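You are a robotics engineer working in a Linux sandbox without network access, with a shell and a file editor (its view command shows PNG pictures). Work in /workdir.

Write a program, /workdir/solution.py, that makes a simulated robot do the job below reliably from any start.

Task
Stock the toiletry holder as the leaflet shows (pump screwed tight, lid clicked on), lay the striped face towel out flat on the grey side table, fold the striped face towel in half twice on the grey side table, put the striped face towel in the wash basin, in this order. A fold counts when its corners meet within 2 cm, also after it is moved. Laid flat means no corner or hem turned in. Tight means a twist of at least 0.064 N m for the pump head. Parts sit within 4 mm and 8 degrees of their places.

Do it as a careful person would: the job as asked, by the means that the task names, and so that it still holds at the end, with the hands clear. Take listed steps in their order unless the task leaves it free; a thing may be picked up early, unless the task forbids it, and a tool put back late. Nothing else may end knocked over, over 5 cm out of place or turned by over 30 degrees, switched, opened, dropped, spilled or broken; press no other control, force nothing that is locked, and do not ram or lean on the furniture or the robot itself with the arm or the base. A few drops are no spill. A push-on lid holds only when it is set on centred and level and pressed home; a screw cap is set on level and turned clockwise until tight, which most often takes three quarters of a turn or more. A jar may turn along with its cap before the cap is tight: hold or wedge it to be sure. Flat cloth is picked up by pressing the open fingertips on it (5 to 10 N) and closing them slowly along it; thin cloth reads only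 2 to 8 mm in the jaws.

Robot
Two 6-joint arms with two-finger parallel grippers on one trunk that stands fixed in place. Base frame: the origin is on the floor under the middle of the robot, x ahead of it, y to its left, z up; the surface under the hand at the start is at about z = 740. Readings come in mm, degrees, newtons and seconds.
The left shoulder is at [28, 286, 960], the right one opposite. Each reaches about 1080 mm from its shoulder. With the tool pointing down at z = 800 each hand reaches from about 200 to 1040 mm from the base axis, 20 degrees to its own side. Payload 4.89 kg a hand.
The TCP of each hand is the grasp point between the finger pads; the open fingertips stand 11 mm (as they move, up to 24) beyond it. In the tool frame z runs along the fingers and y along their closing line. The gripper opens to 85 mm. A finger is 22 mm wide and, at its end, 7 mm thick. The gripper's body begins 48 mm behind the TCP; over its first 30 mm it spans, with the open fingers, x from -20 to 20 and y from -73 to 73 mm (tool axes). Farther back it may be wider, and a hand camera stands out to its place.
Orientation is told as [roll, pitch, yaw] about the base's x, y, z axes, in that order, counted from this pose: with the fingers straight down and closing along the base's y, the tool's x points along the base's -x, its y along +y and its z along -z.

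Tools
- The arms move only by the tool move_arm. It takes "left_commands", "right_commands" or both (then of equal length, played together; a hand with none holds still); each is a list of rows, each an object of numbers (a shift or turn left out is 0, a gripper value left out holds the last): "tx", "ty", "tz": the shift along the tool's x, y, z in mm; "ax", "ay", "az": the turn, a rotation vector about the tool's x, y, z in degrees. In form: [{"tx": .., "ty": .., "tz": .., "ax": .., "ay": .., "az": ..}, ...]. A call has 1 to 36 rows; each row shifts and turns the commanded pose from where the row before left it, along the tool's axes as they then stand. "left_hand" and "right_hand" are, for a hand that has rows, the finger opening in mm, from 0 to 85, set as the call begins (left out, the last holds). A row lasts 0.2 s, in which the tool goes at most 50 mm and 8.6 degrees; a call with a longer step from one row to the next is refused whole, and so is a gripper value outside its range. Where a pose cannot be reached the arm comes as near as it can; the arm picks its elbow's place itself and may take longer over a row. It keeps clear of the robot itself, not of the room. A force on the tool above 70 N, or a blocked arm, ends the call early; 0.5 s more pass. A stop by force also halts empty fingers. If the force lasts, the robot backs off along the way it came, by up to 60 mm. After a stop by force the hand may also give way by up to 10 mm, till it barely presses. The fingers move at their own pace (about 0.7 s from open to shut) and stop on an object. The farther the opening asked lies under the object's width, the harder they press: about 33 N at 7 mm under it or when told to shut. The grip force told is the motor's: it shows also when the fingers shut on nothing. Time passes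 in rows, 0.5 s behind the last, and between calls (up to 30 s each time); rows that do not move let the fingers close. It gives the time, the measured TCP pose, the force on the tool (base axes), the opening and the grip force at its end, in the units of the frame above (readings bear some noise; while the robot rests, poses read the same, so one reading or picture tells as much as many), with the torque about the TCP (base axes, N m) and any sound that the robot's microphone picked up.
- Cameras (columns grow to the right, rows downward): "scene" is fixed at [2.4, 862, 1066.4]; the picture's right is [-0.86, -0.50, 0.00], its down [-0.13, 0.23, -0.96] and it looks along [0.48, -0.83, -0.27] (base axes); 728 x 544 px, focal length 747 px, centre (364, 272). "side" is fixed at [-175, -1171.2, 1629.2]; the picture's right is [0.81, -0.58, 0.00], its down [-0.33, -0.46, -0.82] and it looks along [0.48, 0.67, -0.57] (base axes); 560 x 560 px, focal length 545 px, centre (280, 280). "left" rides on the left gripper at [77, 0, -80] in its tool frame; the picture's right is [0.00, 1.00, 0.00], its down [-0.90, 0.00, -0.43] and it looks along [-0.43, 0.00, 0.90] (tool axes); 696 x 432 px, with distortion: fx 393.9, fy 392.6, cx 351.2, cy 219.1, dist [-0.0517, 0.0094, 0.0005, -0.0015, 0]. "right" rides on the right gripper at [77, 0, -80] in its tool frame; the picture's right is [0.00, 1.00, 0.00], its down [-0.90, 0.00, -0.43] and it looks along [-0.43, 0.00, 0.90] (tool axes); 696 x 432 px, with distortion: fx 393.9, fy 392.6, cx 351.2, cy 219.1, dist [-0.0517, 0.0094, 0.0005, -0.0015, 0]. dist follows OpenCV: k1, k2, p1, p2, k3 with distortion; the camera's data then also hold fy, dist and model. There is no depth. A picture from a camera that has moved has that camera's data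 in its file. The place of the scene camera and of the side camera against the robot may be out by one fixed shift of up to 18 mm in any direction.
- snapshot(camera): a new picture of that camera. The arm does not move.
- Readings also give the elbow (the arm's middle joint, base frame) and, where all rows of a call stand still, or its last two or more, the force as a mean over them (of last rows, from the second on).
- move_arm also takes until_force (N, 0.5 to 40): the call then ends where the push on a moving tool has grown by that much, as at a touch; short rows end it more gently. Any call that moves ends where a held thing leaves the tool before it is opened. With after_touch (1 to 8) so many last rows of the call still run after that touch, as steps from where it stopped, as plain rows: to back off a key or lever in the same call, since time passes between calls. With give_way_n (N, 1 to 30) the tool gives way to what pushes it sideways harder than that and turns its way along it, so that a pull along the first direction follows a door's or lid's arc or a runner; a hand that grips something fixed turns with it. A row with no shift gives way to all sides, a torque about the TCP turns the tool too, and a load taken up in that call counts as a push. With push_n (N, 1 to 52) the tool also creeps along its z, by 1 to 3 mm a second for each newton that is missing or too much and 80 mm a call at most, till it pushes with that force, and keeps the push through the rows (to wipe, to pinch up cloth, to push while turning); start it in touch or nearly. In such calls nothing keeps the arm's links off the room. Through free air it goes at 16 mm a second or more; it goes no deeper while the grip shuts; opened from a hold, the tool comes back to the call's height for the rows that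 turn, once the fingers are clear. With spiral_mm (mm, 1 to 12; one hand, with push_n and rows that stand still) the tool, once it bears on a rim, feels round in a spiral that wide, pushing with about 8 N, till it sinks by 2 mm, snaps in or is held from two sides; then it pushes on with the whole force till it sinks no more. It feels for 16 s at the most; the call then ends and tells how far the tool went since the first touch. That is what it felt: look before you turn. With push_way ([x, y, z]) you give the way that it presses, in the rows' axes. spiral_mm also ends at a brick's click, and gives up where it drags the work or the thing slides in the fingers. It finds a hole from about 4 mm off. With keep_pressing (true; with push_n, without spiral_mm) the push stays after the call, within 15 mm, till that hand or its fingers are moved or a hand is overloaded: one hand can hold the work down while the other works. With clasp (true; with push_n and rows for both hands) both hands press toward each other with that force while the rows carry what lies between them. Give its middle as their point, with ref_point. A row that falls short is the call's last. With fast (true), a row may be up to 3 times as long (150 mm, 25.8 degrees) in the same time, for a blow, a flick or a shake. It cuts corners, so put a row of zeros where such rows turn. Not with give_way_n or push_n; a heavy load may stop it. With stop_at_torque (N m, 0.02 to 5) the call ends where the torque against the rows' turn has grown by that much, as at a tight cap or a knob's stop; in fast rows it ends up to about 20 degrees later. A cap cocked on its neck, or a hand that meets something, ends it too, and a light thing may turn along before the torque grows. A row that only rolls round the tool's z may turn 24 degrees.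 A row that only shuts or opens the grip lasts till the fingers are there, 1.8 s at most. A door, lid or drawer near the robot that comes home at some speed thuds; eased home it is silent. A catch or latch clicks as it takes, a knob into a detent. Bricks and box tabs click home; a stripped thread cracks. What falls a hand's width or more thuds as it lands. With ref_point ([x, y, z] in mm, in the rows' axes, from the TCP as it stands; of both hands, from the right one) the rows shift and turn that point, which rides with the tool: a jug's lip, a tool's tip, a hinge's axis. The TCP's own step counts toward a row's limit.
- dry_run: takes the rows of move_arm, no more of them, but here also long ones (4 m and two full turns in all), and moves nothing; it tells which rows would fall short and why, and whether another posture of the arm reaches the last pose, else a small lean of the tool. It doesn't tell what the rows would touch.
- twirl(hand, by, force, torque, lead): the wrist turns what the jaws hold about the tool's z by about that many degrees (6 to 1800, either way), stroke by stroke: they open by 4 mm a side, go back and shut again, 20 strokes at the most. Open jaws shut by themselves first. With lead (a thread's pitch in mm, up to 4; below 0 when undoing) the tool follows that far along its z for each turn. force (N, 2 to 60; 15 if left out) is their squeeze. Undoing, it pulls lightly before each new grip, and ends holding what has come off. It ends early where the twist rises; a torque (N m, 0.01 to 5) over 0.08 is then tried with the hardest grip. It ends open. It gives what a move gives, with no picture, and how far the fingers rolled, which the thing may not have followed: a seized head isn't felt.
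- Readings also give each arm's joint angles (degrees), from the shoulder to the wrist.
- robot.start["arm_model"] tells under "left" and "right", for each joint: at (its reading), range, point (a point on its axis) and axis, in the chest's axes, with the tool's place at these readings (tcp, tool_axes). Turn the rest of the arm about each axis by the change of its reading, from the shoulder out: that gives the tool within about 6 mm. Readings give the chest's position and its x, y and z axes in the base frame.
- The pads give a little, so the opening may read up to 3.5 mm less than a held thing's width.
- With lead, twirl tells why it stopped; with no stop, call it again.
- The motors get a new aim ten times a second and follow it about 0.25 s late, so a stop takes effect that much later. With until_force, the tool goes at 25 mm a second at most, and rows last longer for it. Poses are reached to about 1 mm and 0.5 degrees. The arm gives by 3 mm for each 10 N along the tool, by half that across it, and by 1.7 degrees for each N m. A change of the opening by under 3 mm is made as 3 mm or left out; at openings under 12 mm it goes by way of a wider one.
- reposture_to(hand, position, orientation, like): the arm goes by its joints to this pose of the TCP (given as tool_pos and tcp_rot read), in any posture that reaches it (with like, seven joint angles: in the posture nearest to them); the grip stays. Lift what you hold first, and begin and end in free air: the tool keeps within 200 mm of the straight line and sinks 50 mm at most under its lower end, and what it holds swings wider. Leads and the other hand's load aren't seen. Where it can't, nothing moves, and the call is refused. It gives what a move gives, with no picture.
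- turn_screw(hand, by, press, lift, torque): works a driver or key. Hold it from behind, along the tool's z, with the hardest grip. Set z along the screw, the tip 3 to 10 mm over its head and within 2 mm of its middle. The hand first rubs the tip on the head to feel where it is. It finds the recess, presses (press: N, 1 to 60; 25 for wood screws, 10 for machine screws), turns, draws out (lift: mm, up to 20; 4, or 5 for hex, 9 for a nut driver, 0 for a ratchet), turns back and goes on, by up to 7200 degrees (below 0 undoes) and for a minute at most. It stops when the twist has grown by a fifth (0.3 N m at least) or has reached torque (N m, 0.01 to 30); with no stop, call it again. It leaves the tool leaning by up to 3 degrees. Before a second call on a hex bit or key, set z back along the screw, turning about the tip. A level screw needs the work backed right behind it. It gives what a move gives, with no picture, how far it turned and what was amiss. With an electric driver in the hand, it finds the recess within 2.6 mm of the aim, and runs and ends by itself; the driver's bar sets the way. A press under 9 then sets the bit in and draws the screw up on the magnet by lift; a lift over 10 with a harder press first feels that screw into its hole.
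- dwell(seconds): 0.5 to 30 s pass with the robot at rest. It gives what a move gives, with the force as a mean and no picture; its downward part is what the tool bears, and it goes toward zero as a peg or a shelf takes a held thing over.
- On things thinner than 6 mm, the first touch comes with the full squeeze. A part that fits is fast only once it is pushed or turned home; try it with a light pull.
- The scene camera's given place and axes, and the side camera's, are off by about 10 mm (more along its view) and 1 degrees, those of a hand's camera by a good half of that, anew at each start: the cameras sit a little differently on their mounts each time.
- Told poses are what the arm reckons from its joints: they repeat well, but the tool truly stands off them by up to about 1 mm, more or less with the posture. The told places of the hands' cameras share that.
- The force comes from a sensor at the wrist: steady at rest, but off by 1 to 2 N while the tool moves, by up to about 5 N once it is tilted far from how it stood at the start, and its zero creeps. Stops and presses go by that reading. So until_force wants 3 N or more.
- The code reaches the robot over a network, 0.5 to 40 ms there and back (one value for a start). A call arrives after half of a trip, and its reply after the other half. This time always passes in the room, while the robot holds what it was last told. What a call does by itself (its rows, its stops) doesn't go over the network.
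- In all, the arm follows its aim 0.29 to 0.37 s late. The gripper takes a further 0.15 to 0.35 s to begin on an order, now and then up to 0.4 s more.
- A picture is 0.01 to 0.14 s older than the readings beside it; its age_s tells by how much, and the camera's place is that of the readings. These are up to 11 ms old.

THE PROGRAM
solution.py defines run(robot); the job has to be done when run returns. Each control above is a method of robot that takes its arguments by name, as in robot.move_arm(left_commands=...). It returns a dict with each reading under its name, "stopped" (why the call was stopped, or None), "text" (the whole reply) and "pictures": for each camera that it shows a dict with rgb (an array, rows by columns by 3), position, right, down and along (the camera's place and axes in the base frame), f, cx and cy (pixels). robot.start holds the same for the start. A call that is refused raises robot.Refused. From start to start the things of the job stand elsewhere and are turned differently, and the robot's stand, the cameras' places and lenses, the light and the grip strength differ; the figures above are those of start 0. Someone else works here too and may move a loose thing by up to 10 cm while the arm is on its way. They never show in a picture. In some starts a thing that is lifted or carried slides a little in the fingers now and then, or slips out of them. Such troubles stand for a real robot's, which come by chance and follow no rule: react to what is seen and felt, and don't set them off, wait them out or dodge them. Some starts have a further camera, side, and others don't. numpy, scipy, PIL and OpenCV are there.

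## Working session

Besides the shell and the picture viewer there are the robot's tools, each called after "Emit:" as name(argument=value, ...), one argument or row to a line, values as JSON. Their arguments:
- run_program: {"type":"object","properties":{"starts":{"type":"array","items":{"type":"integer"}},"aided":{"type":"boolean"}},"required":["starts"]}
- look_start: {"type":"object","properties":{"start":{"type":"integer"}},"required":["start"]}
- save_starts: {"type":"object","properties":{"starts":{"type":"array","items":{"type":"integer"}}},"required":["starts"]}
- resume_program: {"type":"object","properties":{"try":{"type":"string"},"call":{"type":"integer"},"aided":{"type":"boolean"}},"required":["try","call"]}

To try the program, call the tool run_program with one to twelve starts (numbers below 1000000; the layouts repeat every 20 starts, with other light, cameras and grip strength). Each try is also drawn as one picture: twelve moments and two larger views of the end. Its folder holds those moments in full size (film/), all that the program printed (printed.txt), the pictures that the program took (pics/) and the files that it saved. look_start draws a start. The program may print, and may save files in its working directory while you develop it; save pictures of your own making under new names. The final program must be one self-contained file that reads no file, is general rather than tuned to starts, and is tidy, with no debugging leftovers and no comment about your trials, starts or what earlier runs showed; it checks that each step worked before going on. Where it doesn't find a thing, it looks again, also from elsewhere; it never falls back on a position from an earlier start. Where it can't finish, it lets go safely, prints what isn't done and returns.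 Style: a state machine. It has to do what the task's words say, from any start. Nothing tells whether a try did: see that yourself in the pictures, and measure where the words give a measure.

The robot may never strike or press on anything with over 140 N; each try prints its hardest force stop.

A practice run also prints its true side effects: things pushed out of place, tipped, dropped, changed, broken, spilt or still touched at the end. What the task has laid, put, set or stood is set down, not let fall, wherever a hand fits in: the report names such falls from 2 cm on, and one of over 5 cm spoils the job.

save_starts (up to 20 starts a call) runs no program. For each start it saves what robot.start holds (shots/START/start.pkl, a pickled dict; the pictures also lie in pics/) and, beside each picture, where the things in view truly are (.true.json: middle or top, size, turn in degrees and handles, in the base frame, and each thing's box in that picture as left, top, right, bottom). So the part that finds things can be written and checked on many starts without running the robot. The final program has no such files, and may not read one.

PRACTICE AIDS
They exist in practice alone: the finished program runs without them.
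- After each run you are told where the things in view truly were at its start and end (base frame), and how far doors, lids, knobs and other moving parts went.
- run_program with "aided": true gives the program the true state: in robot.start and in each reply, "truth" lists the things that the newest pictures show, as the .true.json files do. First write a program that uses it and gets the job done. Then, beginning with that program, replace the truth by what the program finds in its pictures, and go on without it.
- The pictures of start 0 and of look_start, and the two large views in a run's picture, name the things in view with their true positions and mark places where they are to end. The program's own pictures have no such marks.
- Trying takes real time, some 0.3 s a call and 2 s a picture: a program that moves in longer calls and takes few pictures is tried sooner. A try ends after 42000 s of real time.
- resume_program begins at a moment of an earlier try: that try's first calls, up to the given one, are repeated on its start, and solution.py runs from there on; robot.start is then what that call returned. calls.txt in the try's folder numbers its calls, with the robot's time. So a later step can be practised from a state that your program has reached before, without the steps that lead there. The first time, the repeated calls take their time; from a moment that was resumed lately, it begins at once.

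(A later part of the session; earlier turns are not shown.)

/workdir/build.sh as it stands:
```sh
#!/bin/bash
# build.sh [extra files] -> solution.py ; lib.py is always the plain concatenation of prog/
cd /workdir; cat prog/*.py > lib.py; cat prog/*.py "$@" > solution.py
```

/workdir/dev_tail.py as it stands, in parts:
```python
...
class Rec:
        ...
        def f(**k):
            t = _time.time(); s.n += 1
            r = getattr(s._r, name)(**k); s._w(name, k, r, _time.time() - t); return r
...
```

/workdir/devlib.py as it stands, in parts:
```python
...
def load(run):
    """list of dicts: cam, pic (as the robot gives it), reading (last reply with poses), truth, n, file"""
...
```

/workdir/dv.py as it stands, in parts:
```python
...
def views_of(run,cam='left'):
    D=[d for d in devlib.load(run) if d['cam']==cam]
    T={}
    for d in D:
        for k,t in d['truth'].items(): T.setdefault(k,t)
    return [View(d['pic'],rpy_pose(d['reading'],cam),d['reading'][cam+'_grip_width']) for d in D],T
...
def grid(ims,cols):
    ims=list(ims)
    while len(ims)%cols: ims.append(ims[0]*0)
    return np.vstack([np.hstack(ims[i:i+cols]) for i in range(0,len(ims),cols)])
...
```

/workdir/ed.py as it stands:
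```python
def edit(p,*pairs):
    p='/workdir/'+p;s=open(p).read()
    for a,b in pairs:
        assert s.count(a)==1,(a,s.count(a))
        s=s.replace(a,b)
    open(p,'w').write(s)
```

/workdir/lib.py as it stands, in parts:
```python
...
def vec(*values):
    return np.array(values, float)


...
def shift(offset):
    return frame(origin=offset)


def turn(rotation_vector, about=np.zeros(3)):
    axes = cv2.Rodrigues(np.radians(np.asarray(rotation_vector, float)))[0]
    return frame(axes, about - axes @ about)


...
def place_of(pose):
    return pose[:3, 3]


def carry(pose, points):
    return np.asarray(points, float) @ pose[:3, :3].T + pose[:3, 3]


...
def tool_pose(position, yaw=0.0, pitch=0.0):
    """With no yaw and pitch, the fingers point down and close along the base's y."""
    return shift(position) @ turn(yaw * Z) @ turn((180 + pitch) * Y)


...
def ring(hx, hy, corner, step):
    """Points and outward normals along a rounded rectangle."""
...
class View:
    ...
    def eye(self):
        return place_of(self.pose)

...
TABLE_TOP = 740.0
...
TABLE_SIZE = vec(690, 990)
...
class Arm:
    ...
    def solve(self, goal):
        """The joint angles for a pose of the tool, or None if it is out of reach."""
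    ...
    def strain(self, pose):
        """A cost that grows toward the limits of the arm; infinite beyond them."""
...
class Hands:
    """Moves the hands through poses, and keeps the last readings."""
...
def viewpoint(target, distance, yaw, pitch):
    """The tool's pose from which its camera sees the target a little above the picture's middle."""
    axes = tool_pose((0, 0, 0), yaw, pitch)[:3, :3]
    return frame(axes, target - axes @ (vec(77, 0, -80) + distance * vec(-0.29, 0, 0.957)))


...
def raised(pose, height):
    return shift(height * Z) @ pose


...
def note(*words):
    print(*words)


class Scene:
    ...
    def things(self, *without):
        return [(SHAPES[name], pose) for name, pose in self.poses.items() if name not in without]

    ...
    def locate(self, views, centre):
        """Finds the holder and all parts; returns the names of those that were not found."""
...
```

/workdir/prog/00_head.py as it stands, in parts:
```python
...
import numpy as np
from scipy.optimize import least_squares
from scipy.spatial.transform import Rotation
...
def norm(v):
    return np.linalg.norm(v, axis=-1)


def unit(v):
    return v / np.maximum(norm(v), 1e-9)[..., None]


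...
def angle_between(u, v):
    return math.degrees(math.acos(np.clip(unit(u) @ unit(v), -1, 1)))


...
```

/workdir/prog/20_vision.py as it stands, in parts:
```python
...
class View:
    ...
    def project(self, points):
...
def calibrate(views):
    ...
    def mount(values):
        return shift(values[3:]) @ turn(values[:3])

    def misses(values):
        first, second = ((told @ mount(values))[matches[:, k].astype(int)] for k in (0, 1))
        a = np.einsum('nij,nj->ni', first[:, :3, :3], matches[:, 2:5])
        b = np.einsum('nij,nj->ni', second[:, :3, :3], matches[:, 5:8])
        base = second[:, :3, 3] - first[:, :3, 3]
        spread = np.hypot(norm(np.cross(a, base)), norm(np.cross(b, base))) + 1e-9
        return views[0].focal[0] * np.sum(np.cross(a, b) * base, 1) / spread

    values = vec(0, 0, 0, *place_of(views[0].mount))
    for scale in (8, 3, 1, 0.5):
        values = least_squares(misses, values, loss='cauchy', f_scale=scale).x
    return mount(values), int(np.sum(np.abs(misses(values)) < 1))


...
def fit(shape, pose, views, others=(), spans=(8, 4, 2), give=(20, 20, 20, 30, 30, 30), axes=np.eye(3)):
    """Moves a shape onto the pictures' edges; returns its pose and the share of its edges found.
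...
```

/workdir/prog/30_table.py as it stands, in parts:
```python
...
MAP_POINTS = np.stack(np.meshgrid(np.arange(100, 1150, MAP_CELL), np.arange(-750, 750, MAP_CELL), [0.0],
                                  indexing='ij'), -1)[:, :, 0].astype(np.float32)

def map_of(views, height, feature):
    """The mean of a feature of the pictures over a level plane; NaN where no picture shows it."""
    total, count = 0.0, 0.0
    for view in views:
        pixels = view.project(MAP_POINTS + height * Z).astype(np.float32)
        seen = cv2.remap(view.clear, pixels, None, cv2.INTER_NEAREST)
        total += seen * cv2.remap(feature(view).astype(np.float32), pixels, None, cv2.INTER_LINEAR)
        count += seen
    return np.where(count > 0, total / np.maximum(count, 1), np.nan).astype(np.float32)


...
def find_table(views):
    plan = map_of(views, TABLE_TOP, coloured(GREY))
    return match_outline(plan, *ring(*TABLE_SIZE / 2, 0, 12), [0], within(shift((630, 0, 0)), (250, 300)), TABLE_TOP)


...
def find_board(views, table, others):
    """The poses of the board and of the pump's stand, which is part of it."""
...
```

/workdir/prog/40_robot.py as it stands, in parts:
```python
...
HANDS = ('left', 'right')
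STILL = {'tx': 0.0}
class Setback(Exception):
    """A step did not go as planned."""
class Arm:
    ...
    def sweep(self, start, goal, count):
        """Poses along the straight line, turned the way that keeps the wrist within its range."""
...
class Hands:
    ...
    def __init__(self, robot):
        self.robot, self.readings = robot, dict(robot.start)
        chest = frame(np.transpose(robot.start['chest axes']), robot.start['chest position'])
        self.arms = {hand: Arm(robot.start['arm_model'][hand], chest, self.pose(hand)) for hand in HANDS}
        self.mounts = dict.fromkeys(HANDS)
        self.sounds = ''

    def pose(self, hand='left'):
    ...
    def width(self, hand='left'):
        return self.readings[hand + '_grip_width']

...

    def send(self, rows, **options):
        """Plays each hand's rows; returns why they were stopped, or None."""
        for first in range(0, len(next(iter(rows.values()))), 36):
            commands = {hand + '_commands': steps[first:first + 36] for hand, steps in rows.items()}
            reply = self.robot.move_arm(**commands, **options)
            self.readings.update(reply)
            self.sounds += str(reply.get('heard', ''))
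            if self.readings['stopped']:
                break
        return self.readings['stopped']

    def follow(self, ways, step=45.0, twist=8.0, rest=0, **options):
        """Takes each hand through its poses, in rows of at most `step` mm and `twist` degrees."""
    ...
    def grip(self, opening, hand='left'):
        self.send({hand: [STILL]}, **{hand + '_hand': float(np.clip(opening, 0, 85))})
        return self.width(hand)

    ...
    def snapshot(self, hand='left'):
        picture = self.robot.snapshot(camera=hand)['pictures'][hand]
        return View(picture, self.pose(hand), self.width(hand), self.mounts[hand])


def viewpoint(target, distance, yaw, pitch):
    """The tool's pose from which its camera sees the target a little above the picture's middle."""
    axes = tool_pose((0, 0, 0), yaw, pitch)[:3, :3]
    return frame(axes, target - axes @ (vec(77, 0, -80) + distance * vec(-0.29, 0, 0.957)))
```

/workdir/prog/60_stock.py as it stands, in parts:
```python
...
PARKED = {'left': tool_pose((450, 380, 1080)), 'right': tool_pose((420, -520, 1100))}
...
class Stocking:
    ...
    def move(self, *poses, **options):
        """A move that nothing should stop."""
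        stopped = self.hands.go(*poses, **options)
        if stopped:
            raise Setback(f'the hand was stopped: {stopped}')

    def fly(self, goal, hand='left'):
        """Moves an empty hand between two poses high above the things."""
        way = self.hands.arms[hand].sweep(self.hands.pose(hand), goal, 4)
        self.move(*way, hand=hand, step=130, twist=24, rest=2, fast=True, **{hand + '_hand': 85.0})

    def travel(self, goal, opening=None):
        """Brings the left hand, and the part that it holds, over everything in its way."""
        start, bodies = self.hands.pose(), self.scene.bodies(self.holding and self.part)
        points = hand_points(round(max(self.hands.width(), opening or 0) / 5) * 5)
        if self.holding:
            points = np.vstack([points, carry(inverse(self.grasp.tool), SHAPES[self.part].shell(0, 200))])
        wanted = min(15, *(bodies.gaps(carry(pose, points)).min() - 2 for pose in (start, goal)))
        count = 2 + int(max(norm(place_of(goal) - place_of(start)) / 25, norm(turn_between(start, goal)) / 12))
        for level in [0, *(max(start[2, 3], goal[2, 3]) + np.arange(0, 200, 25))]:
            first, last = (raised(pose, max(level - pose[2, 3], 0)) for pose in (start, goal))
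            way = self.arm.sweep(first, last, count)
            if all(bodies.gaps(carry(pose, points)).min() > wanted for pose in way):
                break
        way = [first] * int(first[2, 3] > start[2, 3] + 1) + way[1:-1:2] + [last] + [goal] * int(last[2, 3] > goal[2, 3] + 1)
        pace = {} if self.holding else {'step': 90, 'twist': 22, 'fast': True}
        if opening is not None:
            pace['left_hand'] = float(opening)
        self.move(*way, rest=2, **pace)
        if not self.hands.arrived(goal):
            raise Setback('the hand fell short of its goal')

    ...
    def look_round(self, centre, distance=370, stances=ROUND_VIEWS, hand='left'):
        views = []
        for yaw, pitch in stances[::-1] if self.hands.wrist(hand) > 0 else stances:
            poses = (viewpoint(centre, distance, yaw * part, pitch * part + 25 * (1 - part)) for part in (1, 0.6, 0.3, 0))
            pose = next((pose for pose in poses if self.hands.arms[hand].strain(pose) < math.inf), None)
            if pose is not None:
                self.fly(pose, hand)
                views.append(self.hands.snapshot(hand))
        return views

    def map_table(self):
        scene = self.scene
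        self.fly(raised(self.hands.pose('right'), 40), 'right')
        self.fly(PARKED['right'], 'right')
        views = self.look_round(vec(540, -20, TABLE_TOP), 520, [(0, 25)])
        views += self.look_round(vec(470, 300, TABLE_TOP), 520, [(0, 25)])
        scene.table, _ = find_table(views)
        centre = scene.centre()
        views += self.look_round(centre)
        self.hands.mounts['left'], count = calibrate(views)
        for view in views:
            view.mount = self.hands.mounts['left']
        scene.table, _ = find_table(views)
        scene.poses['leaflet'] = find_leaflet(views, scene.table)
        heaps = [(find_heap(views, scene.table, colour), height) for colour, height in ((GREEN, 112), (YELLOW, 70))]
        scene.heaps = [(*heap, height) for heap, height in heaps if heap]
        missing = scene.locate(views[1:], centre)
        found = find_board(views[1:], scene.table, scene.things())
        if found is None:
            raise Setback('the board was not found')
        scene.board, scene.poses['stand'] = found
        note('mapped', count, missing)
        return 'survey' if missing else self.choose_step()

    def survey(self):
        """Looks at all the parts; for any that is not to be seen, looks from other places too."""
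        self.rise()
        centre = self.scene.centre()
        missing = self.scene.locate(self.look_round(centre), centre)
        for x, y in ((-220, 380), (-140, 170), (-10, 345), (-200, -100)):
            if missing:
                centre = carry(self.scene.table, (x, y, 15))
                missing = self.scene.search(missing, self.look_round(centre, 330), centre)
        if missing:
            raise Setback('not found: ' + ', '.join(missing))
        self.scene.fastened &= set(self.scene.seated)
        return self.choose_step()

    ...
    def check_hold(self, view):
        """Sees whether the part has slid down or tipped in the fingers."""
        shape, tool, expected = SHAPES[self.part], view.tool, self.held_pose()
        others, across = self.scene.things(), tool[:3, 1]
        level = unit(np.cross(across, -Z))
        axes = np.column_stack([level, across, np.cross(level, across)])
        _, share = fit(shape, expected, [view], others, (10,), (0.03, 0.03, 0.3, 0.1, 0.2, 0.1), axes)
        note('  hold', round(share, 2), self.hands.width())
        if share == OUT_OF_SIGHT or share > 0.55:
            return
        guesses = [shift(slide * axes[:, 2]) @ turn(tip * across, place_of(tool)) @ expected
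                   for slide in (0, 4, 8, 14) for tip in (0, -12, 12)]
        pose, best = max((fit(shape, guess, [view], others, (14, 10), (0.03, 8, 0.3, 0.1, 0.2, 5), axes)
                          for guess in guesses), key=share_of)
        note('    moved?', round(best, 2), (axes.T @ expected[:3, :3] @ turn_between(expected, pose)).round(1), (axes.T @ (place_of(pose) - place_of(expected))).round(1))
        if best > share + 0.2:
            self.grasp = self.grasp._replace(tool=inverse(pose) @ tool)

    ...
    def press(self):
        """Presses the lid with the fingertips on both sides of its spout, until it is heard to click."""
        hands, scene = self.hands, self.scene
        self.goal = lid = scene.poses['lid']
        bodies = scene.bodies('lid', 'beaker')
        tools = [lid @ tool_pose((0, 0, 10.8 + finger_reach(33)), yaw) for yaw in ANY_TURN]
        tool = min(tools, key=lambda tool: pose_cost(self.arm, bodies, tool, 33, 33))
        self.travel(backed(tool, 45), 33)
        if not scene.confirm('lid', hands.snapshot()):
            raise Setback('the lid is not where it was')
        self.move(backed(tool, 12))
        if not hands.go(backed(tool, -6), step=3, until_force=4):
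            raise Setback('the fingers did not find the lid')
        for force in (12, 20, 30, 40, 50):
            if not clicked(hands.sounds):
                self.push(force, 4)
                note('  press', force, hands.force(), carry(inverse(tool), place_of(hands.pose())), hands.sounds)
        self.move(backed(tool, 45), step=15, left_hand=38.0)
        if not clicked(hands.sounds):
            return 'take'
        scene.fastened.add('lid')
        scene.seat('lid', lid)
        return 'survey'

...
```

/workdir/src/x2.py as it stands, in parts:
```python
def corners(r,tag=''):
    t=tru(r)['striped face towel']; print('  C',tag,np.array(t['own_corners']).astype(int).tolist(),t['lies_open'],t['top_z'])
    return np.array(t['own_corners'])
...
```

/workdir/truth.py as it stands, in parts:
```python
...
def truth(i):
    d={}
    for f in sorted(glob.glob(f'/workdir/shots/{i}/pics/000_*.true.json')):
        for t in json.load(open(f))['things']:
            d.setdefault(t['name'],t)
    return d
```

View /workdir/v/a.png

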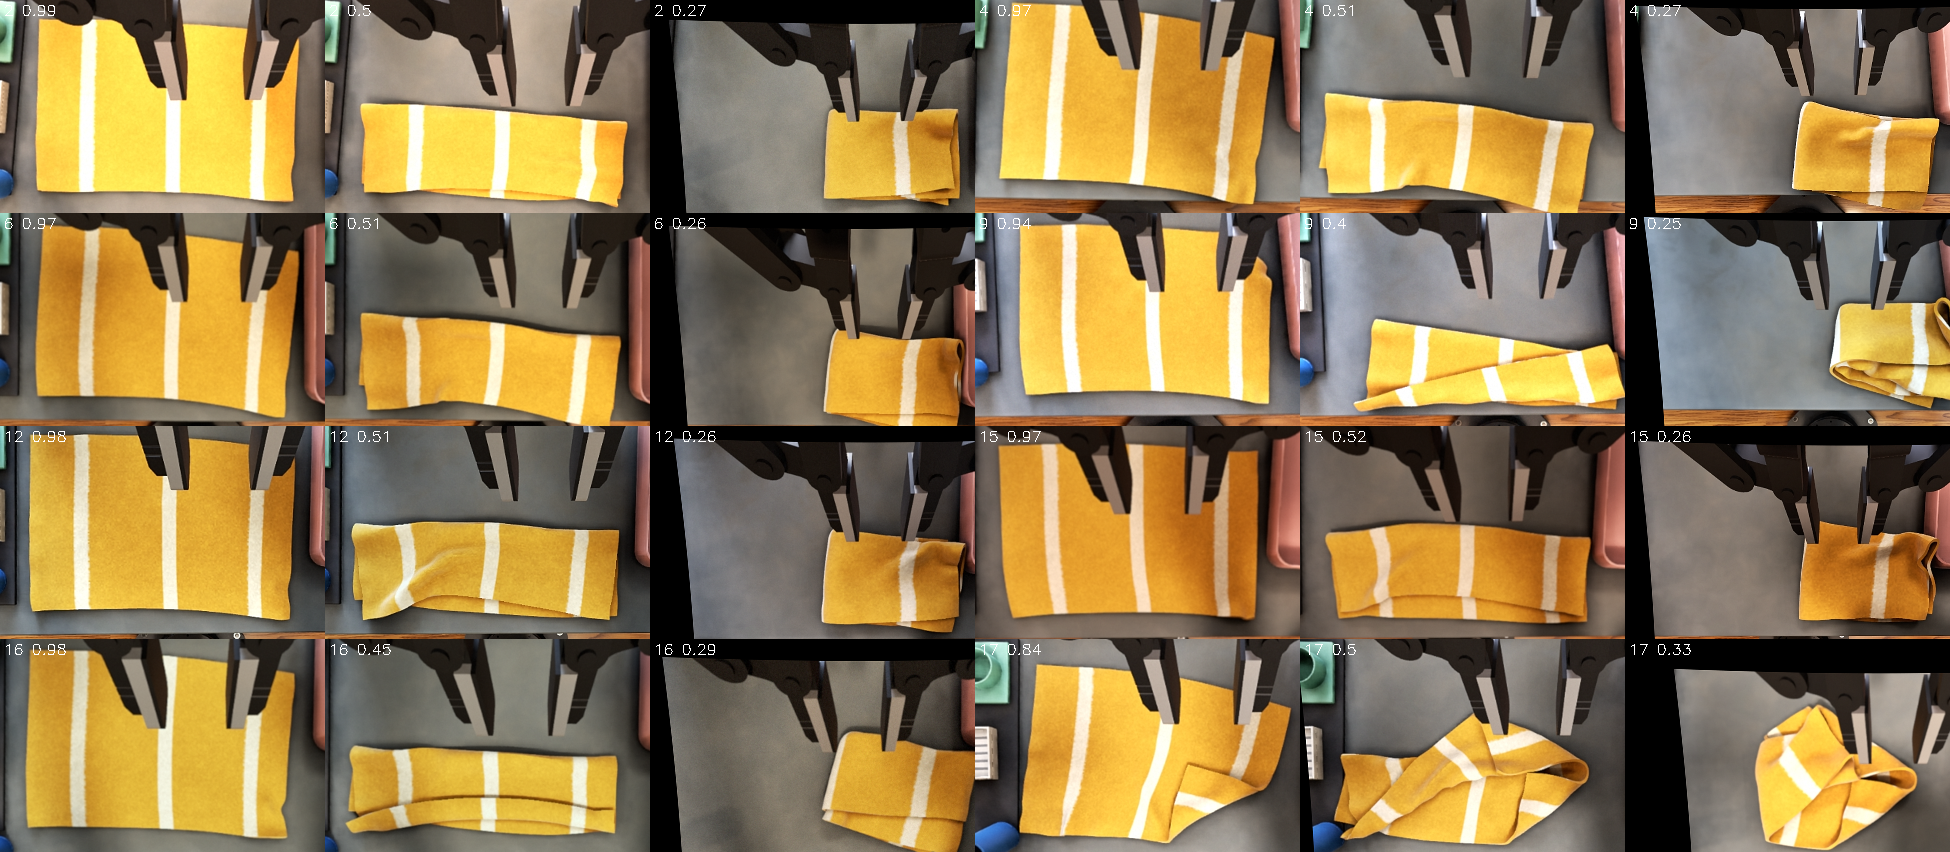

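```bash
cd /workdir && export OMP_NUM_THREADS=1 OPENBLAS_NUM_THREADS=1; cat truth.py; cat > t9.py <<'E'
from dv import *
from truth import truth
T=truth(0)
for k in ('wash basin','toiletry board','toiletry holder','grey side table'): print(T[k])
print([k for k in T])
for i in range(20):
    T=truth(i);tb=T['grey side table']['top'];ba=T['wash basin'];bo=T['toiletry board'];ho=T['toiletry holder']
    near=tb[0]-345
    lf=[v for k,v in T.items() if 'leaf' in k][0]
    def rect(t): return carry(shift((*t['centre'][:2],0))@turn(t['yaw']*Z),ring(t['size'][0]/2,t['size'][1]/2,1,4)[0])
    def lim(P,f): 
        P=P[(P[:,0]>near+20)&(P[:,0]<near+345)]
        return f(P[:,1]) if len(P) else np.nan
    yb=lim(rect(ba),np.max);y2=lim(rect(bo),np.min);yh=lim(rect(ho),np.min);H=rect(ho);hx=H[H[:,1].argmin(),0]-near
    print(i,'near',near,'ty',tb[1],'leaf',round(lf['centre'][0]-94-near),'basin',ba['centre'][0]-near,ba['yaw'],round(yb),'gap',round(y2-yb),'nudged',round(y2-(ba['centre'][1]+105-40)),'holder-board',np.round(yh-y2),'at x',round(hx),'hyaw',ho['yaw'],'byaw',bo['yaw'])
E
python t9.py
```

```text
import json,glob
def truth(i):
    d={}
    for f in sorted(glob.glob(f'/workdir/shots/{i}/pics/000_*.true.json')):
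        for t in json.load(open(f))['things']:
            d.setdefault(t['name'],t)
    return d
{'name': 'wash basin', 'centre': [445.0, -445.0, 765.0], 'size': [210.0, 320.0, 50.0], 'yaw': -93.0, 'tilt': 0, 'foot_top_z': [740.0, 790.0]}
{'name': 'toiletry board', 'centre': [458.0, 225.0, 743.0], 'size': [240.0, 320.0, 6.0], 'yaw': -93.0, 'tilt': 0, 'foot_top_z': [740.0, 746.0], 'box': [293, -9, 557, 203]}
{'name': 'toiletry holder', 'centre': [591.0, 197.0, 763.0], 'size': [220.0, 96.0, 35.0], 'yaw': 98.0, 'tilt': 0, 'foot_top_z': [746.0, 781.0], 'box': [275, 117, 494, 230]}
{'name': 'grey side table', 'top': [610.0, -120.0, 740.0], 'size': [990.0, 690.0], 'yaw': -90.0}
['toiletry holder', 'body wash bottle', 'soap dish', 'guest soap', 'sipping beaker', 'pump head', 'spout lid', 'striped face towel', 'grey side table', 'basin', 'bed bath leaflet', 'pump stand', 'toiletry board', 'wash basin', 'green school t-shirt']
0 near 265.0 ty -120.0 leaf 469 basin 180.0 -93.0 -332 gap 429 nudged 477 holder-board -15.0 at x 297 hyaw 98.0 byaw -93.0
1 near 215.0 ty -120.0 leaf 475 basin 256.0 -84.0 -335 gap 440 nudged 490 holder-board 10.0 at x 250 hyaw -90.0 byaw -90.0
2 near 265.0 ty -20.0 leaf 416 basin 225.0 -90.0 -290 gap 488 nudged 528 holder-board 11.0 at x 340 hyaw -95.0 byaw -95.0
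3 near 315.0 ty -70.0 leaf 452 basin 196.0 -89.0 -314 gap 475 nudged 517 holder-board -66.0 at x 380 hyaw -93.0 byaw -91.0
4 near 365.0 ty -70.0 leaf 450 basin 274.0 -85.0 -319 gap 474 nudged 520 holder-board -26.0 at x 322 hyaw 85.0 byaw -90.0
5 near 315.0 ty 30.0 leaf 481 basin 197.0 -79.0 -182 gap 437 nudged 505 holder-board -16.0 at x 276 hyaw 101.0 byaw -90.0
6 near 315.0 ty 30.0 leaf 453 basin 193.0 -90.0 -208 gap 463 nudged 503 holder-board 10.0 at x 250 hyaw -90.0 byaw -90.0
7 near 315.0 ty -70.0 leaf 470 basin 248.0 -95.0 -299 gap 454 nudged 507 holder-board 44.0 at x 319 hyaw 83.0 byaw -90.0
8 near 315.0 ty -70.0 leaf 480 basin 210.0 -80.0 -263 gap 417 nudged 482 holder-board 17.0 at x 257 hyaw -88.0 byaw -88.0
9 near 315.0 ty 30.0 leaf 436 basin 250.0 -85.0 -205 gap 455 nudged 504 holder-board 18.0 at x 283 hyaw -88.0 byaw -88.0
10 near 315.0 ty 30.0 leaf 446 basin 238.0 -95.0 -188 gap 441 nudged 495 holder-board 10.0 at x 349 hyaw -91.0 byaw -91.0
11 near 215.0 ty -20.0 leaf 464 basin 190.0 -91.0 -239 gap 442 nudged 485 holder-board -67.0 at x 341 hyaw 76.0 byaw -92.0
12 near 265.0 ty -20.0 leaf 432 basin 258.0 -92.0 -255 gap 458 nudged 504 holder-board 11.0 at x 349 hyaw -91.0 byaw -91.0
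13 near 265.0 ty -20.0 leaf 454 basin 251.0 -100.0 -229 gap 434 nudged 500 holder-board 10.0 at x 250 hyaw -90.0 byaw -90.0
14 near 365.0 ty 30.0 leaf 460 basin 206.0 -93.0 -211 gap 466 nudged 514 holder-board -66.0 at x 331 hyaw 74.0 byaw -90.0
15 near 265.0 ty -70.0 leaf 451 basin 263.0 -94.0 -313 gap 468 nudged 519 holder-board 19.0 at x 313 hyaw -79.0 byaw -90.0
16 near 265.0 ty 30.0 leaf 382 basin 322.0 -91.0 -230 gap 485 nudged 528 holder-board 2.0 at x 334 hyaw -108.0 byaw -90.0
17 near 365.0 ty -20.0 leaf 391 basin 236.0 -94.0 -261 gap 466 nudged 517 holder-board 10.0 at x 250 hyaw -90.0 byaw -90.0
18 near 215.0 ty -70.0 leaf 440 basin 211.0 -98.0 -292 gap 447 nudged 508 holder-board 34.0 at x 268 hyaw 93.0 byaw -90.0
19 near 315.0 ty 30.0 leaf 447 basin 218.0 -101.0 -178 gap 433 nudged 501 holder-board -27.0 at x 355 hyaw -102.0 byaw -90.0
```

```bash
cd /workdir && export OMP_NUM_THREADS=1 OPENBLAS_NUM_THREADS=1; cat > t9.py <<'E'
from dv import *
from truth import truth
class R: pass
r=R();r.start=pickle.load(open('shots/0/start.pkl','rb'));H=Hands(r)
print(H.arms['left'].range,H.arms['right'].range)
def S(h,p): 
    s=H.arms[h].strain(p);return 'X' if s==math.inf else f'{s:.1f}'
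for i in range(20):
    T=truth(i);tb=T['grey side table']['top'];ba=T['wash basin']
    near=tb[0]-345
    lf=[v for k,v in T.items() if 'leaf' in k][0]['centre'][0]-94-near
    xn=near+np.clip(lf-352,25,90);xf=xn+272;yc=tb[1]-13-(60 if i in(3,11,14) else 0);by=yc-208-60-105;bx=ba['centre'][0]
    o=[]
    for h,s in (('left',1),('right',-1)):
        o+=[h[0]+':']+[S(h,tool_pose(p,y)) for p,y in (((xf+45,yc+s*195,1050),s*45),((xn+5,yc+s*195,769),s*45),((xf-14,yc+s*192,765),s*90),((xn+28,yc+s*192,773),s*90))]
        o+=['f2']+[S(h,tool_pose((xn+68,yc+y,z),0)) for y,z in((200,765),(0,765),(0,1000),(-200,775))]
        o+=['v']+[S(h,viewpoint(vec(xn+136,yc+s*dy,740),d,0,p)) for dy,d,p in((130,420,25),(130,420,15),(0,480,25),(0,480,10),(0,350,25))]
    o+=['basin']+[S('right',tool_pose((bx+x,by,z),y)) for x,z in((-110,1000),(110,780),(-110,780)) for y in(90,-90)]
    print(i,int(xn),int(yc),' '.join(o))
E
python t9.py
```

```text
[[-170.  170.]
 [ -95.  112.]
 [   2.  164.]
 [ -66.  273.]
 [-170.  170.]
 [-175.  175.]] [[-170.  170.]
 [ -95.  112.]
 [   2.  164.]
 [ -66.  273.]
 [-170.  170.]
 [-175.  175.]]
0 355 -133 l: 0.0 0.0 0.0 0.0 f2 0.0 0.0 0.0 0.0 v 0.0 0.0 X 0.0 0.0 r: 0.0 0.3 0.0 0.0 f2 0.0 0.0 0.0 0.0 v 0.0 0.0 0.0 0.0 0.0 basin 0.0 0.0 0.0 0.0 0.5 0.5
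1 305 -133 l: 0.0 X 0.0 0.0 f2 0.0 0.0 0.0 0.0 v 0.0 0.0 1.7 0.0 0.0 r: 0.0 X 0.0 0.5 f2 0.0 0.0 0.0 0.2 v 0.0 0.0 0.0 0.0 0.0 basin 0.0 0.0 0.0 0.0 0.3 0.3
2 329 -33 l: 0.0 0.0 0.0 0.0 f2 0.0 0.0 0.0 0.0 v 0.0 0.0 0.0 0.0 0.0 r: 0.0 0.1 0.0 0.0 f2 0.0 0.0 0.0 0.0 v 0.0 0.0 0.0 0.0 0.0 basin 0.0 0.0 0.0 0.0 0.2 0.2
3 405 -143 l: 0.0 0.0 0.0 0.0 f2 0.0 0.0 0.0 0.0 v 0.0 0.0 X 0.0 X r: 0.0 0.0 0.0 0.0 f2 0.0 0.0 0.0 0.0 v 0.0 0.0 0.0 0.0 0.0 basin 0.0 0.0 0.0 0.0 0.0 0.0
4 455 -83 l: 0.0 0.0 0.0 0.0 f2 0.0 0.0 0.0 0.0 v 0.5 0.0 X 0.0 X r: 0.0 0.0 0.0 0.0 f2 0.0 0.0 0.0 0.0 v 0.0 0.0 X 0.0 0.0 basin 0.0 0.0 0.0 0.0 0.0 0.0
5 405 17 l: 0.0 0.0 0.0 0.0 f2 0.0 0.0 0.0 0.0 v 0.0 0.0 1.1 0.0 0.0 r: 0.0 0.0 0.0 0.0 f2 0.0 0.0 0.0 0.0 v 0.0 0.0 X 0.0 0.0 basin 0.0 0.0 0.0 0.0 0.0 0.0
6 405 17 l: 0.0 0.0 0.0 0.0 f2 0.0 0.0 0.0 0.0 v 0.0 0.0 1.1 0.0 0.0 r: 0.0 0.0 0.0 0.0 f2 0.0 0.0 0.0 0.0 v 0.0 0.0 X 0.0 0.0 basin 0.0 0.0 0.0 0.0 0.0 0.0
7 405 -83 l: 0.0 0.0 0.0 0.0 f2 0.0 0.0 0.0 0.0 v 0.0 0.0 X 0.0 0.0 r: 0.0 0.0 0.0 0.0 f2 0.0 0.0 0.0 0.0 v 0.0 0.0 0.0 0.0 0.0 basin 0.0 0.0 0.0 0.0 0.0 0.0
8 405 -83 l: 0.0 0.0 0.0 0.0 f2 0.0 0.0 0.0 0.0 v 0.0 0.0 X 0.0 0.0 r: 0.0 0.0 0.0 0.0 f2 0.0 0.0 0.0 0.0 v 0.0 0.0 0.0 0.0 0.0 basin 0.0 0.0 0.0 0.0 0.0 0.0
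9 399 17 l: 0.0 0.0 0.0 0.0 f2 0.0 0.0 0.0 0.0 v 0.0 0.0 0.7 0.0 0.0 r: 0.0 0.0 0.0 0.0 f2 0.0 0.0 0.0 0.0 v 0.0 0.0 X 0.0 0.0 basin 0.0 0.0 0.0 0.0 0.0 0.0
10 405 17 l: 0.0 0.0 0.0 0.0 f2 0.0 0.0 0.0 0.0 v 0.0 0.0 1.1 0.0 0.0 r: 0.0 0.0 0.0 0.0 f2 0.0 0.0 0.0 0.0 v 0.0 0.0 X 0.0 0.0 basin 0.0 0.0 0.0 0.0 0.0 0.0
11 305 -93 l: 0.0 X 0.0 0.0 f2 0.0 0.0 0.0 0.0 v 0.0 0.0 0.0 0.0 0.0 r: 0.0 X 0.0 0.4 f2 0.0 0.0 0.0 0.0 v 0.0 0.0 0.0 0.0 0.0 basin X X 0.0 0.0 X X
12 345 -33 l: 0.0 0.0 0.0 0.0 f2 0.0 0.0 0.0 0.0 v 0.0 0.0 0.0 0.0 0.0 r: 0.0 0.0 0.0 0.0 f2 0.0 0.0 0.0 0.0 v 0.0 0.0 0.0 0.0 0.0 basin 0.0 0.0 0.0 0.0 0.0 0.0
13 355 -33 l: 0.0 0.0 0.0 0.0 f2 0.0 0.0 0.0 0.0 v 0.0 0.0 0.1 0.0 0.0 r: 0.0 0.0 0.0 0.0 f2 0.0 0.0 0.0 0.0 v 0.0 0.0 0.0 0.0 0.0 basin 0.0 0.0 0.0 0.0 0.0 0.0
14 455 -43 l: 0.0 0.0 0.0 0.0 f2 0.0 0.0 0.0 0.0 v 0.0 0.0 X 0.0 0.8 r: 0.0 0.0 0.0 0.0 f2 0.0 0.0 0.0 0.0 v 0.0 0.0 X 0.0 0.0 basin 0.0 0.0 0.0 0.0 0.0 0.0
15 355 -83 l: 0.0 0.0 0.0 0.0 f2 0.0 0.0 0.0 0.0 v 0.0 0.0 X 0.0 0.0 r: 0.0 0.1 0.0 0.0 f2 0.0 0.0 0.0 0.0 v 0.0 0.0 0.0 0.0 0.0 basin 0.0 0.0 0.0 0.0 0.0 0.0
16 295 17 l: 0.0 0.3 0.0 0.0 f2 0.0 0.0 0.0 0.0 v 0.0 0.0 0.0 0.0 0.0 r: 0.0 0.0 0.0 0.0 f2 0.0 0.0 0.0 0.0 v 0.0 0.0 0.0 0.0 0.0 basin 0.0 0.0 0.0 0.0 0.0 0.0
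17 404 -33 l: 0.0 0.0 0.0 0.0 f2 0.0 0.0 0.0 0.0 v 0.0 0.0 X 0.0 0.0 r: 0.0 0.0 0.0 0.0 f2 0.0 0.0 0.0 0.0 v 0.0 0.0 0.5 0.0 0.0 basin 0.0 0.0 0.0 0.0 0.0 0.0
18 303 -83 l: 0.0 X 0.0 0.0 f2 0.0 0.0 0.0 0.0 v 0.0 0.0 0.0 0.0 0.0 r: 0.0 X 0.0 0.3 f2 0.0 0.0 0.0 0.0 v 0.0 0.0 0.0 0.0 0.0 basin 0.0 0.0 0.0 0.0 X X
19 405 17 l: 0.0 0.0 0.0 0.0 f2 0.0 0.0 0.0 0.0 v 0.0 0.0 1.1 0.0 0.0 r: 0.0 0.0 0.0 0.0 f2 0.0 0.0 0.0 0.0 v 0.0 0.0 X 0.0 0.0 basin 0.0 0.0 0.0 0.0 0.0 0.0
```

```bash
cd /workdir && python - <<'E'
import cv2,numpy as np
a=cv2.imread('start0/pics/000_side.png');b=cv2.imread('start0/pics/000_right.png')
a=cv2.resize(a[200:480,100:520],None,fx=1.543,fy=1.543,interpolation=cv2.INTER_CUBIC)[:432]
cv2.imwrite('v/a.png',np.hstack([a,b[:a.shape[0]]]))
E
```

```text
(no output)
```

View /workdir/v/a.png

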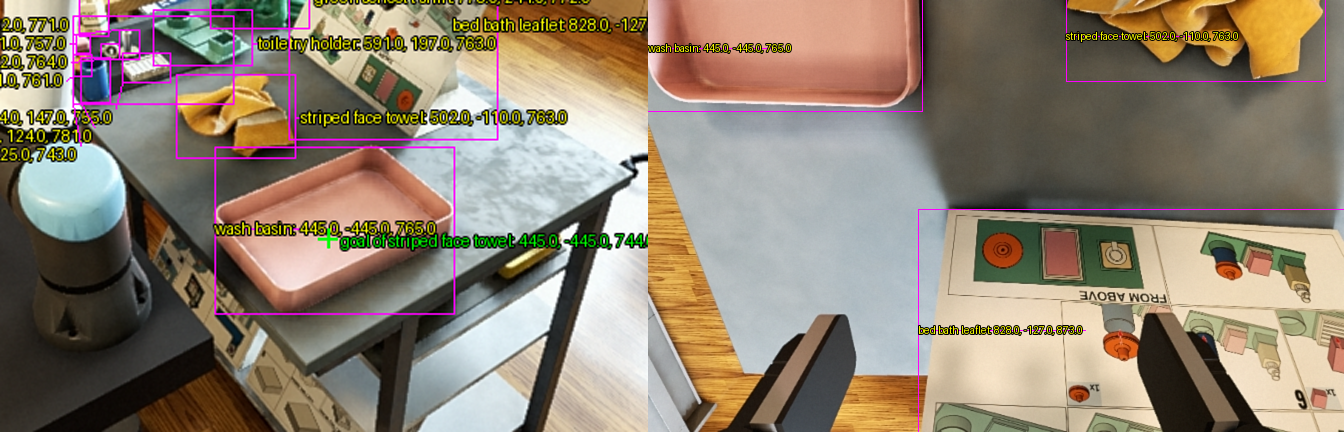

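```bash
cd /workdir && export OMP_NUM_THREADS=1 OPENBLAS_NUM_THREADS=1
python - <<'E'
from ed import edit
edit('prog/60_stock.py',
("""    def fly(self, goal, hand='left'):
        \"\"\"Moves an empty hand between two poses high above the things.\"\"\"
        way = self.hands.arms[hand].sweep(self.hands.pose(hand), goal, 4)
        self.move(*way, hand=hand, step=130, twist=24, rest=2, fast=True, **{hand + '_hand': 85.0})
""","""    def fly(self, opening=85.0, **goals):
        \"\"\"Moves empty hands between poses high above the things.\"\"\"
        ways = {hand: self.hands.arms[hand].sweep(self.hands.pose(hand), goal, 4) for hand, goal in goals.items()}
        if self.hands.follow(ways, step=130, twist=24, rest=2, fast=True, opening=opening):
            raise Setback('a hand was stopped on its way')
"""),
("self.fly(pose, hand)","self.fly(**{hand: pose})"),
("""        self.fly(raised(self.hands.pose('right'), 40), 'right')
        self.fly(PARKED['right'], 'right')
        views = self.look_round(vec(540, -20, TABLE_TOP), 520, [(0, 25)])
        views += self.look_round(vec(470, 300, TABLE_TOP), 520, [(0, 25)])
        scene.table, _ = find_table(views)
        centre = scene.centre()
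        views += self.look_round(centre)
        self.hands.mounts['left'], count = calibrate(views)
        for view in views:
            view.mount = self.hands.mounts['left']
""","""        self.fly(right=raised(self.hands.pose('right'), 40))
        self.fly(right=PARKED['right'])
        views = self.look_round(vec(540, -20, TABLE_TOP), 480, [(-70, 10), (0, 10), (70, 10)])
        near_views = self.look_round(vec(470, 300, TABLE_TOP), 520, [(0, 25)])
        scene.table, _ = find_table(views + near_views)
        centre = scene.centre()
        near_views += self.look_round(centre)
        views += near_views
        self.hands.calibrate('left', views)
"""),
("scene.locate(views[1:], centre)","scene.locate(near_views, centre)"),
("find_board(views[1:], ","find_board(near_views, "),
("note('mapped', count, missing)","note('mapped', len(views), missing)"),
("""        missing = self.scene.locate(self.look_round(centre), centre)
""","""        views = self.look_round(centre)
        self.hands.calibrate('left', views)
        missing = self.scene.locate(views, centre)
"""),
("""        \"\"\"Sees whether the part has slid down or tipped in the fingers.\"\"\"""","""        \"\"\"Sees whether the part has slid down in the fingers.\"\"\""""),
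("""        guesses = [shift(slide * axes[:, 2]) @ turn(tip * across, place_of(tool)) @ expected
                   for slide in (0, 4, 8, 14) for tip in (0, -12, 12)]
        pose, best = max((fit(shape, guess, [view], others, (14, 10), (0.03, 8, 0.3, 0.1, 0.2, 5), axes)
                          for guess in guesses), key=share_of)
""","""        guesses = [shift(slide * axes[:, 2]) @ expected for slide in (2, 5, 8, 12)]
        pose, best = max((fit(shape, guess, [view], others, (14, 10), (0.03, 0.3, 0.3, 0.1, 0.2, 5), axes)
                          for guess in guesses), key=share_of)
"""),
("if best > share + 0.2:\n            self.grasp","if best > max(share + 0.2, 0.6):\n            self.grasp"),
)
edit('prog/20_vision.py',("    return mount(values), int(np.sum(np.abs(misses(values)) < 1))","    return mount(values)"))
edit('prog/40_robot.py',
("        self.mounts = dict.fromkeys(HANDS)\n","        self.mounts = dict.fromkeys(HANDS)\n        self.albums = {hand: [] for hand in HANDS}\n"),
("""    def send(self, rows, **options):
        \"\"\"Plays each hand's rows; returns why they were stopped, or None.\"\"\"
""","""    def send(self, rows, opening=None, **options):
        \"\"\"Plays each hand's rows; returns why they were stopped, or None.\"\"\"
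        if opening is not None:
            options.update({hand + '_hand': float(np.clip(opening, 0, 85)) for hand in rows})
"""),
("self.send({hand: [STILL]}, **{hand + '_hand': float(np.clip(opening, 0, 85))})","self.send({hand: [STILL]}, opening)"),
("""self.width(hand), self.mounts[hand])
""","""self.width(hand), self.mounts[hand])

    def calibrate(self, hand, views):
        \"\"\"Improves the known mount of a hand's camera, until it rests on a dozen pictures.\"\"\"
        if len(self.albums[hand]) < 12:
            self.albums[hand] += views
            self.mounts[hand] = calibrate(self.albums[hand])
            for view in views:
                view.mount = self.mounts[hand]
"""))
edit('prog/60_stock.py',("""        if opening is not None:
            pace['left_hand'] = float(opening)
        self.move(*way, rest=2, **pace)""","""        self.move(*way, rest=2, opening=opening, **pace)"""),("step=15, left_hand=38.0)","step=15, opening=38)"))
edit('prog/30_table.py',("def map_of(views, height, feature):","def map_of(views, height, feature, points=MAP_POINTS):"),("view.project(MAP_POINTS + height * Z)","view.project(points + height * Z)"))
E
cat > t8.py <<'E'
from dv import *
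import glob
for f in ['006_start2/pics/*','006_start15/pics/*','006_start6/pics/*','015_start21/pics/*left','015_start29/pics/*left','015_start36/pics/*left','015_start27/pics/*left']:
    fs=[x for x in sorted(glob.glob('runs/'+f+'.png')) if '/000_' not in x]
    im=cv2.imread(fs[2 if '006' in f else 0])[:,:,::-1].astype(np.float32)
    r,g,b=np.moveaxis(im,2,0);y=(g-b)/(r+20)
    yy=cv2.erode((y>.25).astype(np.uint8),np.ones((5,5)))>0
    n,l,s,_=cv2.connectedComponentsWithStats(yy.astype(np.uint8))
    print(f,np.histogram(y,np.arange(-.1,.71,.05))[0]*1000//y.size)
E
python t8.py
```

```text
006_start2/pics/* [  5  12 111 338 129  24  21  41  79  31   7  25 145  12   0   0]
006_start15/pics/* [  4  10  95 260 199  37  27  85  85  44  65  73   0   0   0   0]
006_start6/pics/* [ 11  12  78 209 224  33  23  68 111  27  42 144   1   0   0   0]
015_start21/pics/*left [ 48  70 114 138  22  62 186  63  49  21  20  14  11   4   5   7]
015_start29/pics/*left [ 42  60  93 284  62  19  72 123 105  24  28  24   9   2   0   0]
015_start36/pics/*left [ 58  79 142 216  85  34  44 137  56  26  40  31  13   5   1   0]
015_start27/pics/*left [ 29  71 122 101 145  64  21 150 165  34  29  14   4   5   6   7]
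```

```bash
cd /workdir && export OMP_NUM_THREADS=1 OPENBLAS_NUM_THREADS=1; cat > prog/35_cloth.py <<'E'


# ---------------------------------------------------------------------------------------------
# The towel's outline
# ---------------------------------------------------------------------------------------------

TOWEL_LENGTH, TOWEL_WIDTH = 416.0, 272.0
CLOTH_TOP = TABLE_TOP + 3

# A point of the hem, the direction into the cloth, and the angle that the hem makes there.
Tip = collections.namedtuple('Tip', 'place inward angle')


def yellowness(view):
    red, green, blue = np.moveaxis(cv2.GaussianBlur(view.rgb.astype(np.float32), (0, 0), 0.7), 2, 0)
    return np.clip(((green - blue) / (red + 20) - 0.28) * 8 + 0.5, 0, 1)


def disc(diameter):
    return cv2.getStructuringElement(cv2.MORPH_ELLIPSE, (diameter, diameter))


def across(direction):
    return np.cross(Z, direction)


class Outline:
    """The towel's outline on a level plane: points a millimetre apart, anticlockwise."""

    def __init__(self, views, table, height=CLOTH_TOP):
        origin = place_of(table) * (1, 1, 0) - (*TABLE_SIZE / 2 - 3, 0)
        cells = np.moveaxis(np.indices((*(TABLE_SIZE - 6).astype(int), 1)), 0, -1)[:, :, 0]
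        share = map_of(views, height, yellowness, (origin + cells).astype(np.float32))
        mask = cv2.morphologyEx((share > 0.65).astype(np.uint8), cv2.MORPH_OPEN, disc(3))
        mask = cv2.morphologyEx(mask, cv2.MORPH_CLOSE, disc(35))
        contours, _ = cv2.findContours(mask, cv2.RETR_EXTERNAL, cv2.CHAIN_APPROX_NONE)
        contour = max(contours, key=cv2.contourArea, default=np.zeros((1, 1, 2), np.int32))
        self.area = cv2.contourArea(contour)
        rows, columns = contour[:, 0, 1], contour[:, 0, 0]
        self.whole = self.area > 8000 and not cv2.dilate(np.isnan(share).astype(np.uint8), disc(7))[rows, columns].any()
        points = origin + np.column_stack([rows, columns, np.full(len(rows), height)])
        points = gaussian_filter1d(points, 1.5, axis=0, mode='wrap')
        run = np.cumsum(norm(points - np.roll(points, 1, 0)))
        self.points = np.column_stack([np.interp(np.arange(0, run[-1] + 0.5), run, axis) for axis in points.T])
        self.middle = (self.points.min(0) + self.points.max(0)) / 2

    def stretch(self, index, first, last):
        return self.points[np.arange(index + first, index + last) % len(self.points)]

    def nearest(self, point):
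        return int(norm((self.points - point)[:, :2]).argmin())

    def tip(self, index, reach=30):
        place = self.points[index]
        before, after = (unit(self.stretch(index, *ends).mean(0) - place) for ends in ((-reach, -8), (8, reach)))
        inward = unit(across(after - before))
        return Tip(place, inward, angle_between(before, inward) + angle_between(after, inward))

    def tips(self):
        """The places where the outline turns sharply."""
        angles = np.array([self.tip(index, 22).angle for index in range(len(self.points))])
        sharpest = np.nonzero((angles == minimum_filter1d(angles, 25, mode='wrap')) & (angles < 135))[0]
        return [self.tip(index) for index in sharpest]

    def corner(self, index):
        """Where the straight hems before and after a point meet."""
        sides = [self.stretch(index, *ends)[:, :2] for ends in ((-42, -9), (9, 42))]
        normals = np.array([np.linalg.svd(side - side.mean(0))[2][1] for side in sides])
        levels = [normal @ side.mean(0) for normal, side in zip(normals, sides)]
        pull = 1e-3 * np.eye(2)
        place = np.linalg.solve(normals.T @ normals + pull, normals.T @ levels + pull @ self.points[index, :2])
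        return vec(*place, self.points[index, 2])

    def corners(self):
        """The corners of a four-sided outline: near left, near right, far right, far left."""
        slant = (cv2.minAreaRect(self.points[:, :2].astype(np.float32))[2] + 45) % 90 - 45
        return np.array([self.corner(int((self.points @ turn((slant + way) * Z)[:3, 0]).argmax()))
                         for way in (135, -135, -45, 45)])
E
python - <<'E'
from ed import edit
edit('prog/00_head.py',("from scipy.optimize","from scipy.ndimage import gaussian_filter1d, minimum_filter1d\nfrom scipy.optimize"))
E
./build.sh; cat > t8.py <<'E'
from dv import *
from truth import truth
ims=[]
for st in (0,3,4,6,7,8,9,10,13,14,18,19):
    run=f'007_start{st}'
    V,T=views_of(run);m=calibrate(V[:5]);T0=truth(st)
    t=T['striped face towel'];c=np.array(t['own_corners']);mid=c.mean(0)
    v=V[-1];v.mount=m
    t0=time.time();o=Outline([v],shift(T0['grey side table']['top']));tips=o.tips()
    a,b=max(itertools.combinations(tips,2),key=lambda p:norm(p[0].place-p[1].place));a,b=(a,b) if a.place[1]>b.place[1] else (b,a)
    print(st,round(time.time()-t0,2),o.whole,int(o.area),(a.place-c[3])[:2],a.inward[:2],round(a.angle),(b.place-c[2])[:2],b.inward[:2],round(b.angle))
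    g=np.stack(np.meshgrid(-np.arange(-150,150,1.),-np.arange(-190,190,1.),[0.],indexing='ij'),-1)[:,:,0]+[mid[0],mid[1],743]
    im=cv2.remap(v.rgb[:,:,::-1],v.project(g).astype(np.float32),None,cv2.INTER_CUBIC)
    U=lambda q:(int(round(190-(q[1]-mid[1]))),int(round(150-(q[0]-mid[0]))))
    for p in o.points[::3]: cv2.circle(im,U(p),0,(255,0,0),-1)
    for tp in tips: cv2.line(im,U(tp.place),U(tp.place+20*tp.inward),(0,0,255),1);cv2.putText(im,f'{tp.angle:.0f}',U(tp.place),0,.4,(255,255,0))
    ims.append(im)
cv2.imwrite('v/a.png',grid(ims,4))
E
python t8.py
```

```text
0 0.16 True 32205 [ 0.02 -1.59] [ 0.39 -0.92] 108 [-0.55  1.12] [-0.52  0.85] 112
3 0.13 True 32060 [-0.78  0.48] [ 0.32 -0.95] 105 [-7.54  3.1 ] [-0.58  0.82] 102
4 0.12 True 32852 [ 0.73 -0.83] [ 0.47 -0.88] 104 [0.48 0.92] [-0.49  0.87] 95
6 0.13 False 32969 [-1.24 -0.15] [ 0.41 -0.91] 105 [ 0.96 -0.78] [-0.55  0.83] 89
7 0.14 True 31173 [-2.31 -0.85] [ 0.47 -0.88] 105 [-0.44  0.09] [-0.47  0.88] 84
8 0.15 True 31953 [-1.31 -0.84] [ 0.55 -0.84] 104 [ 0.19 -1.14] [-0.49  0.87] 100
9 0.13 True 31769 [-0.58  0.53] [ 0.42 -0.91] 101 [0.13 1.34] [-0.45  0.89] 91
10 0.12 True 32448 [-1.31 -0.36] [ 0.31 -0.95] 102 [-0.84  1.72] [-0.33  0.94] 95
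13 0.16 True 32184 [ 0.24 -0.55] [ 0.52 -0.85] 103 [-0.44  1.01] [-0.48  0.87] 92
14 0.13 True 31831 [-0.62 -1.5 ] [ 0.56 -0.83] 103 [0.07 1.32] [-0.47  0.88] 93
18 0.13 True 32227 [-0.8   0.44] [ 0.49 -0.87] 104 [-0.44  1.48] [-0.4   0.92] 93
19 0.15 True 32737 [-0.08 -0.64] [ 0.49 -0.87] 105 [-0.39  0.44] [-0.32  0.95] 96
```

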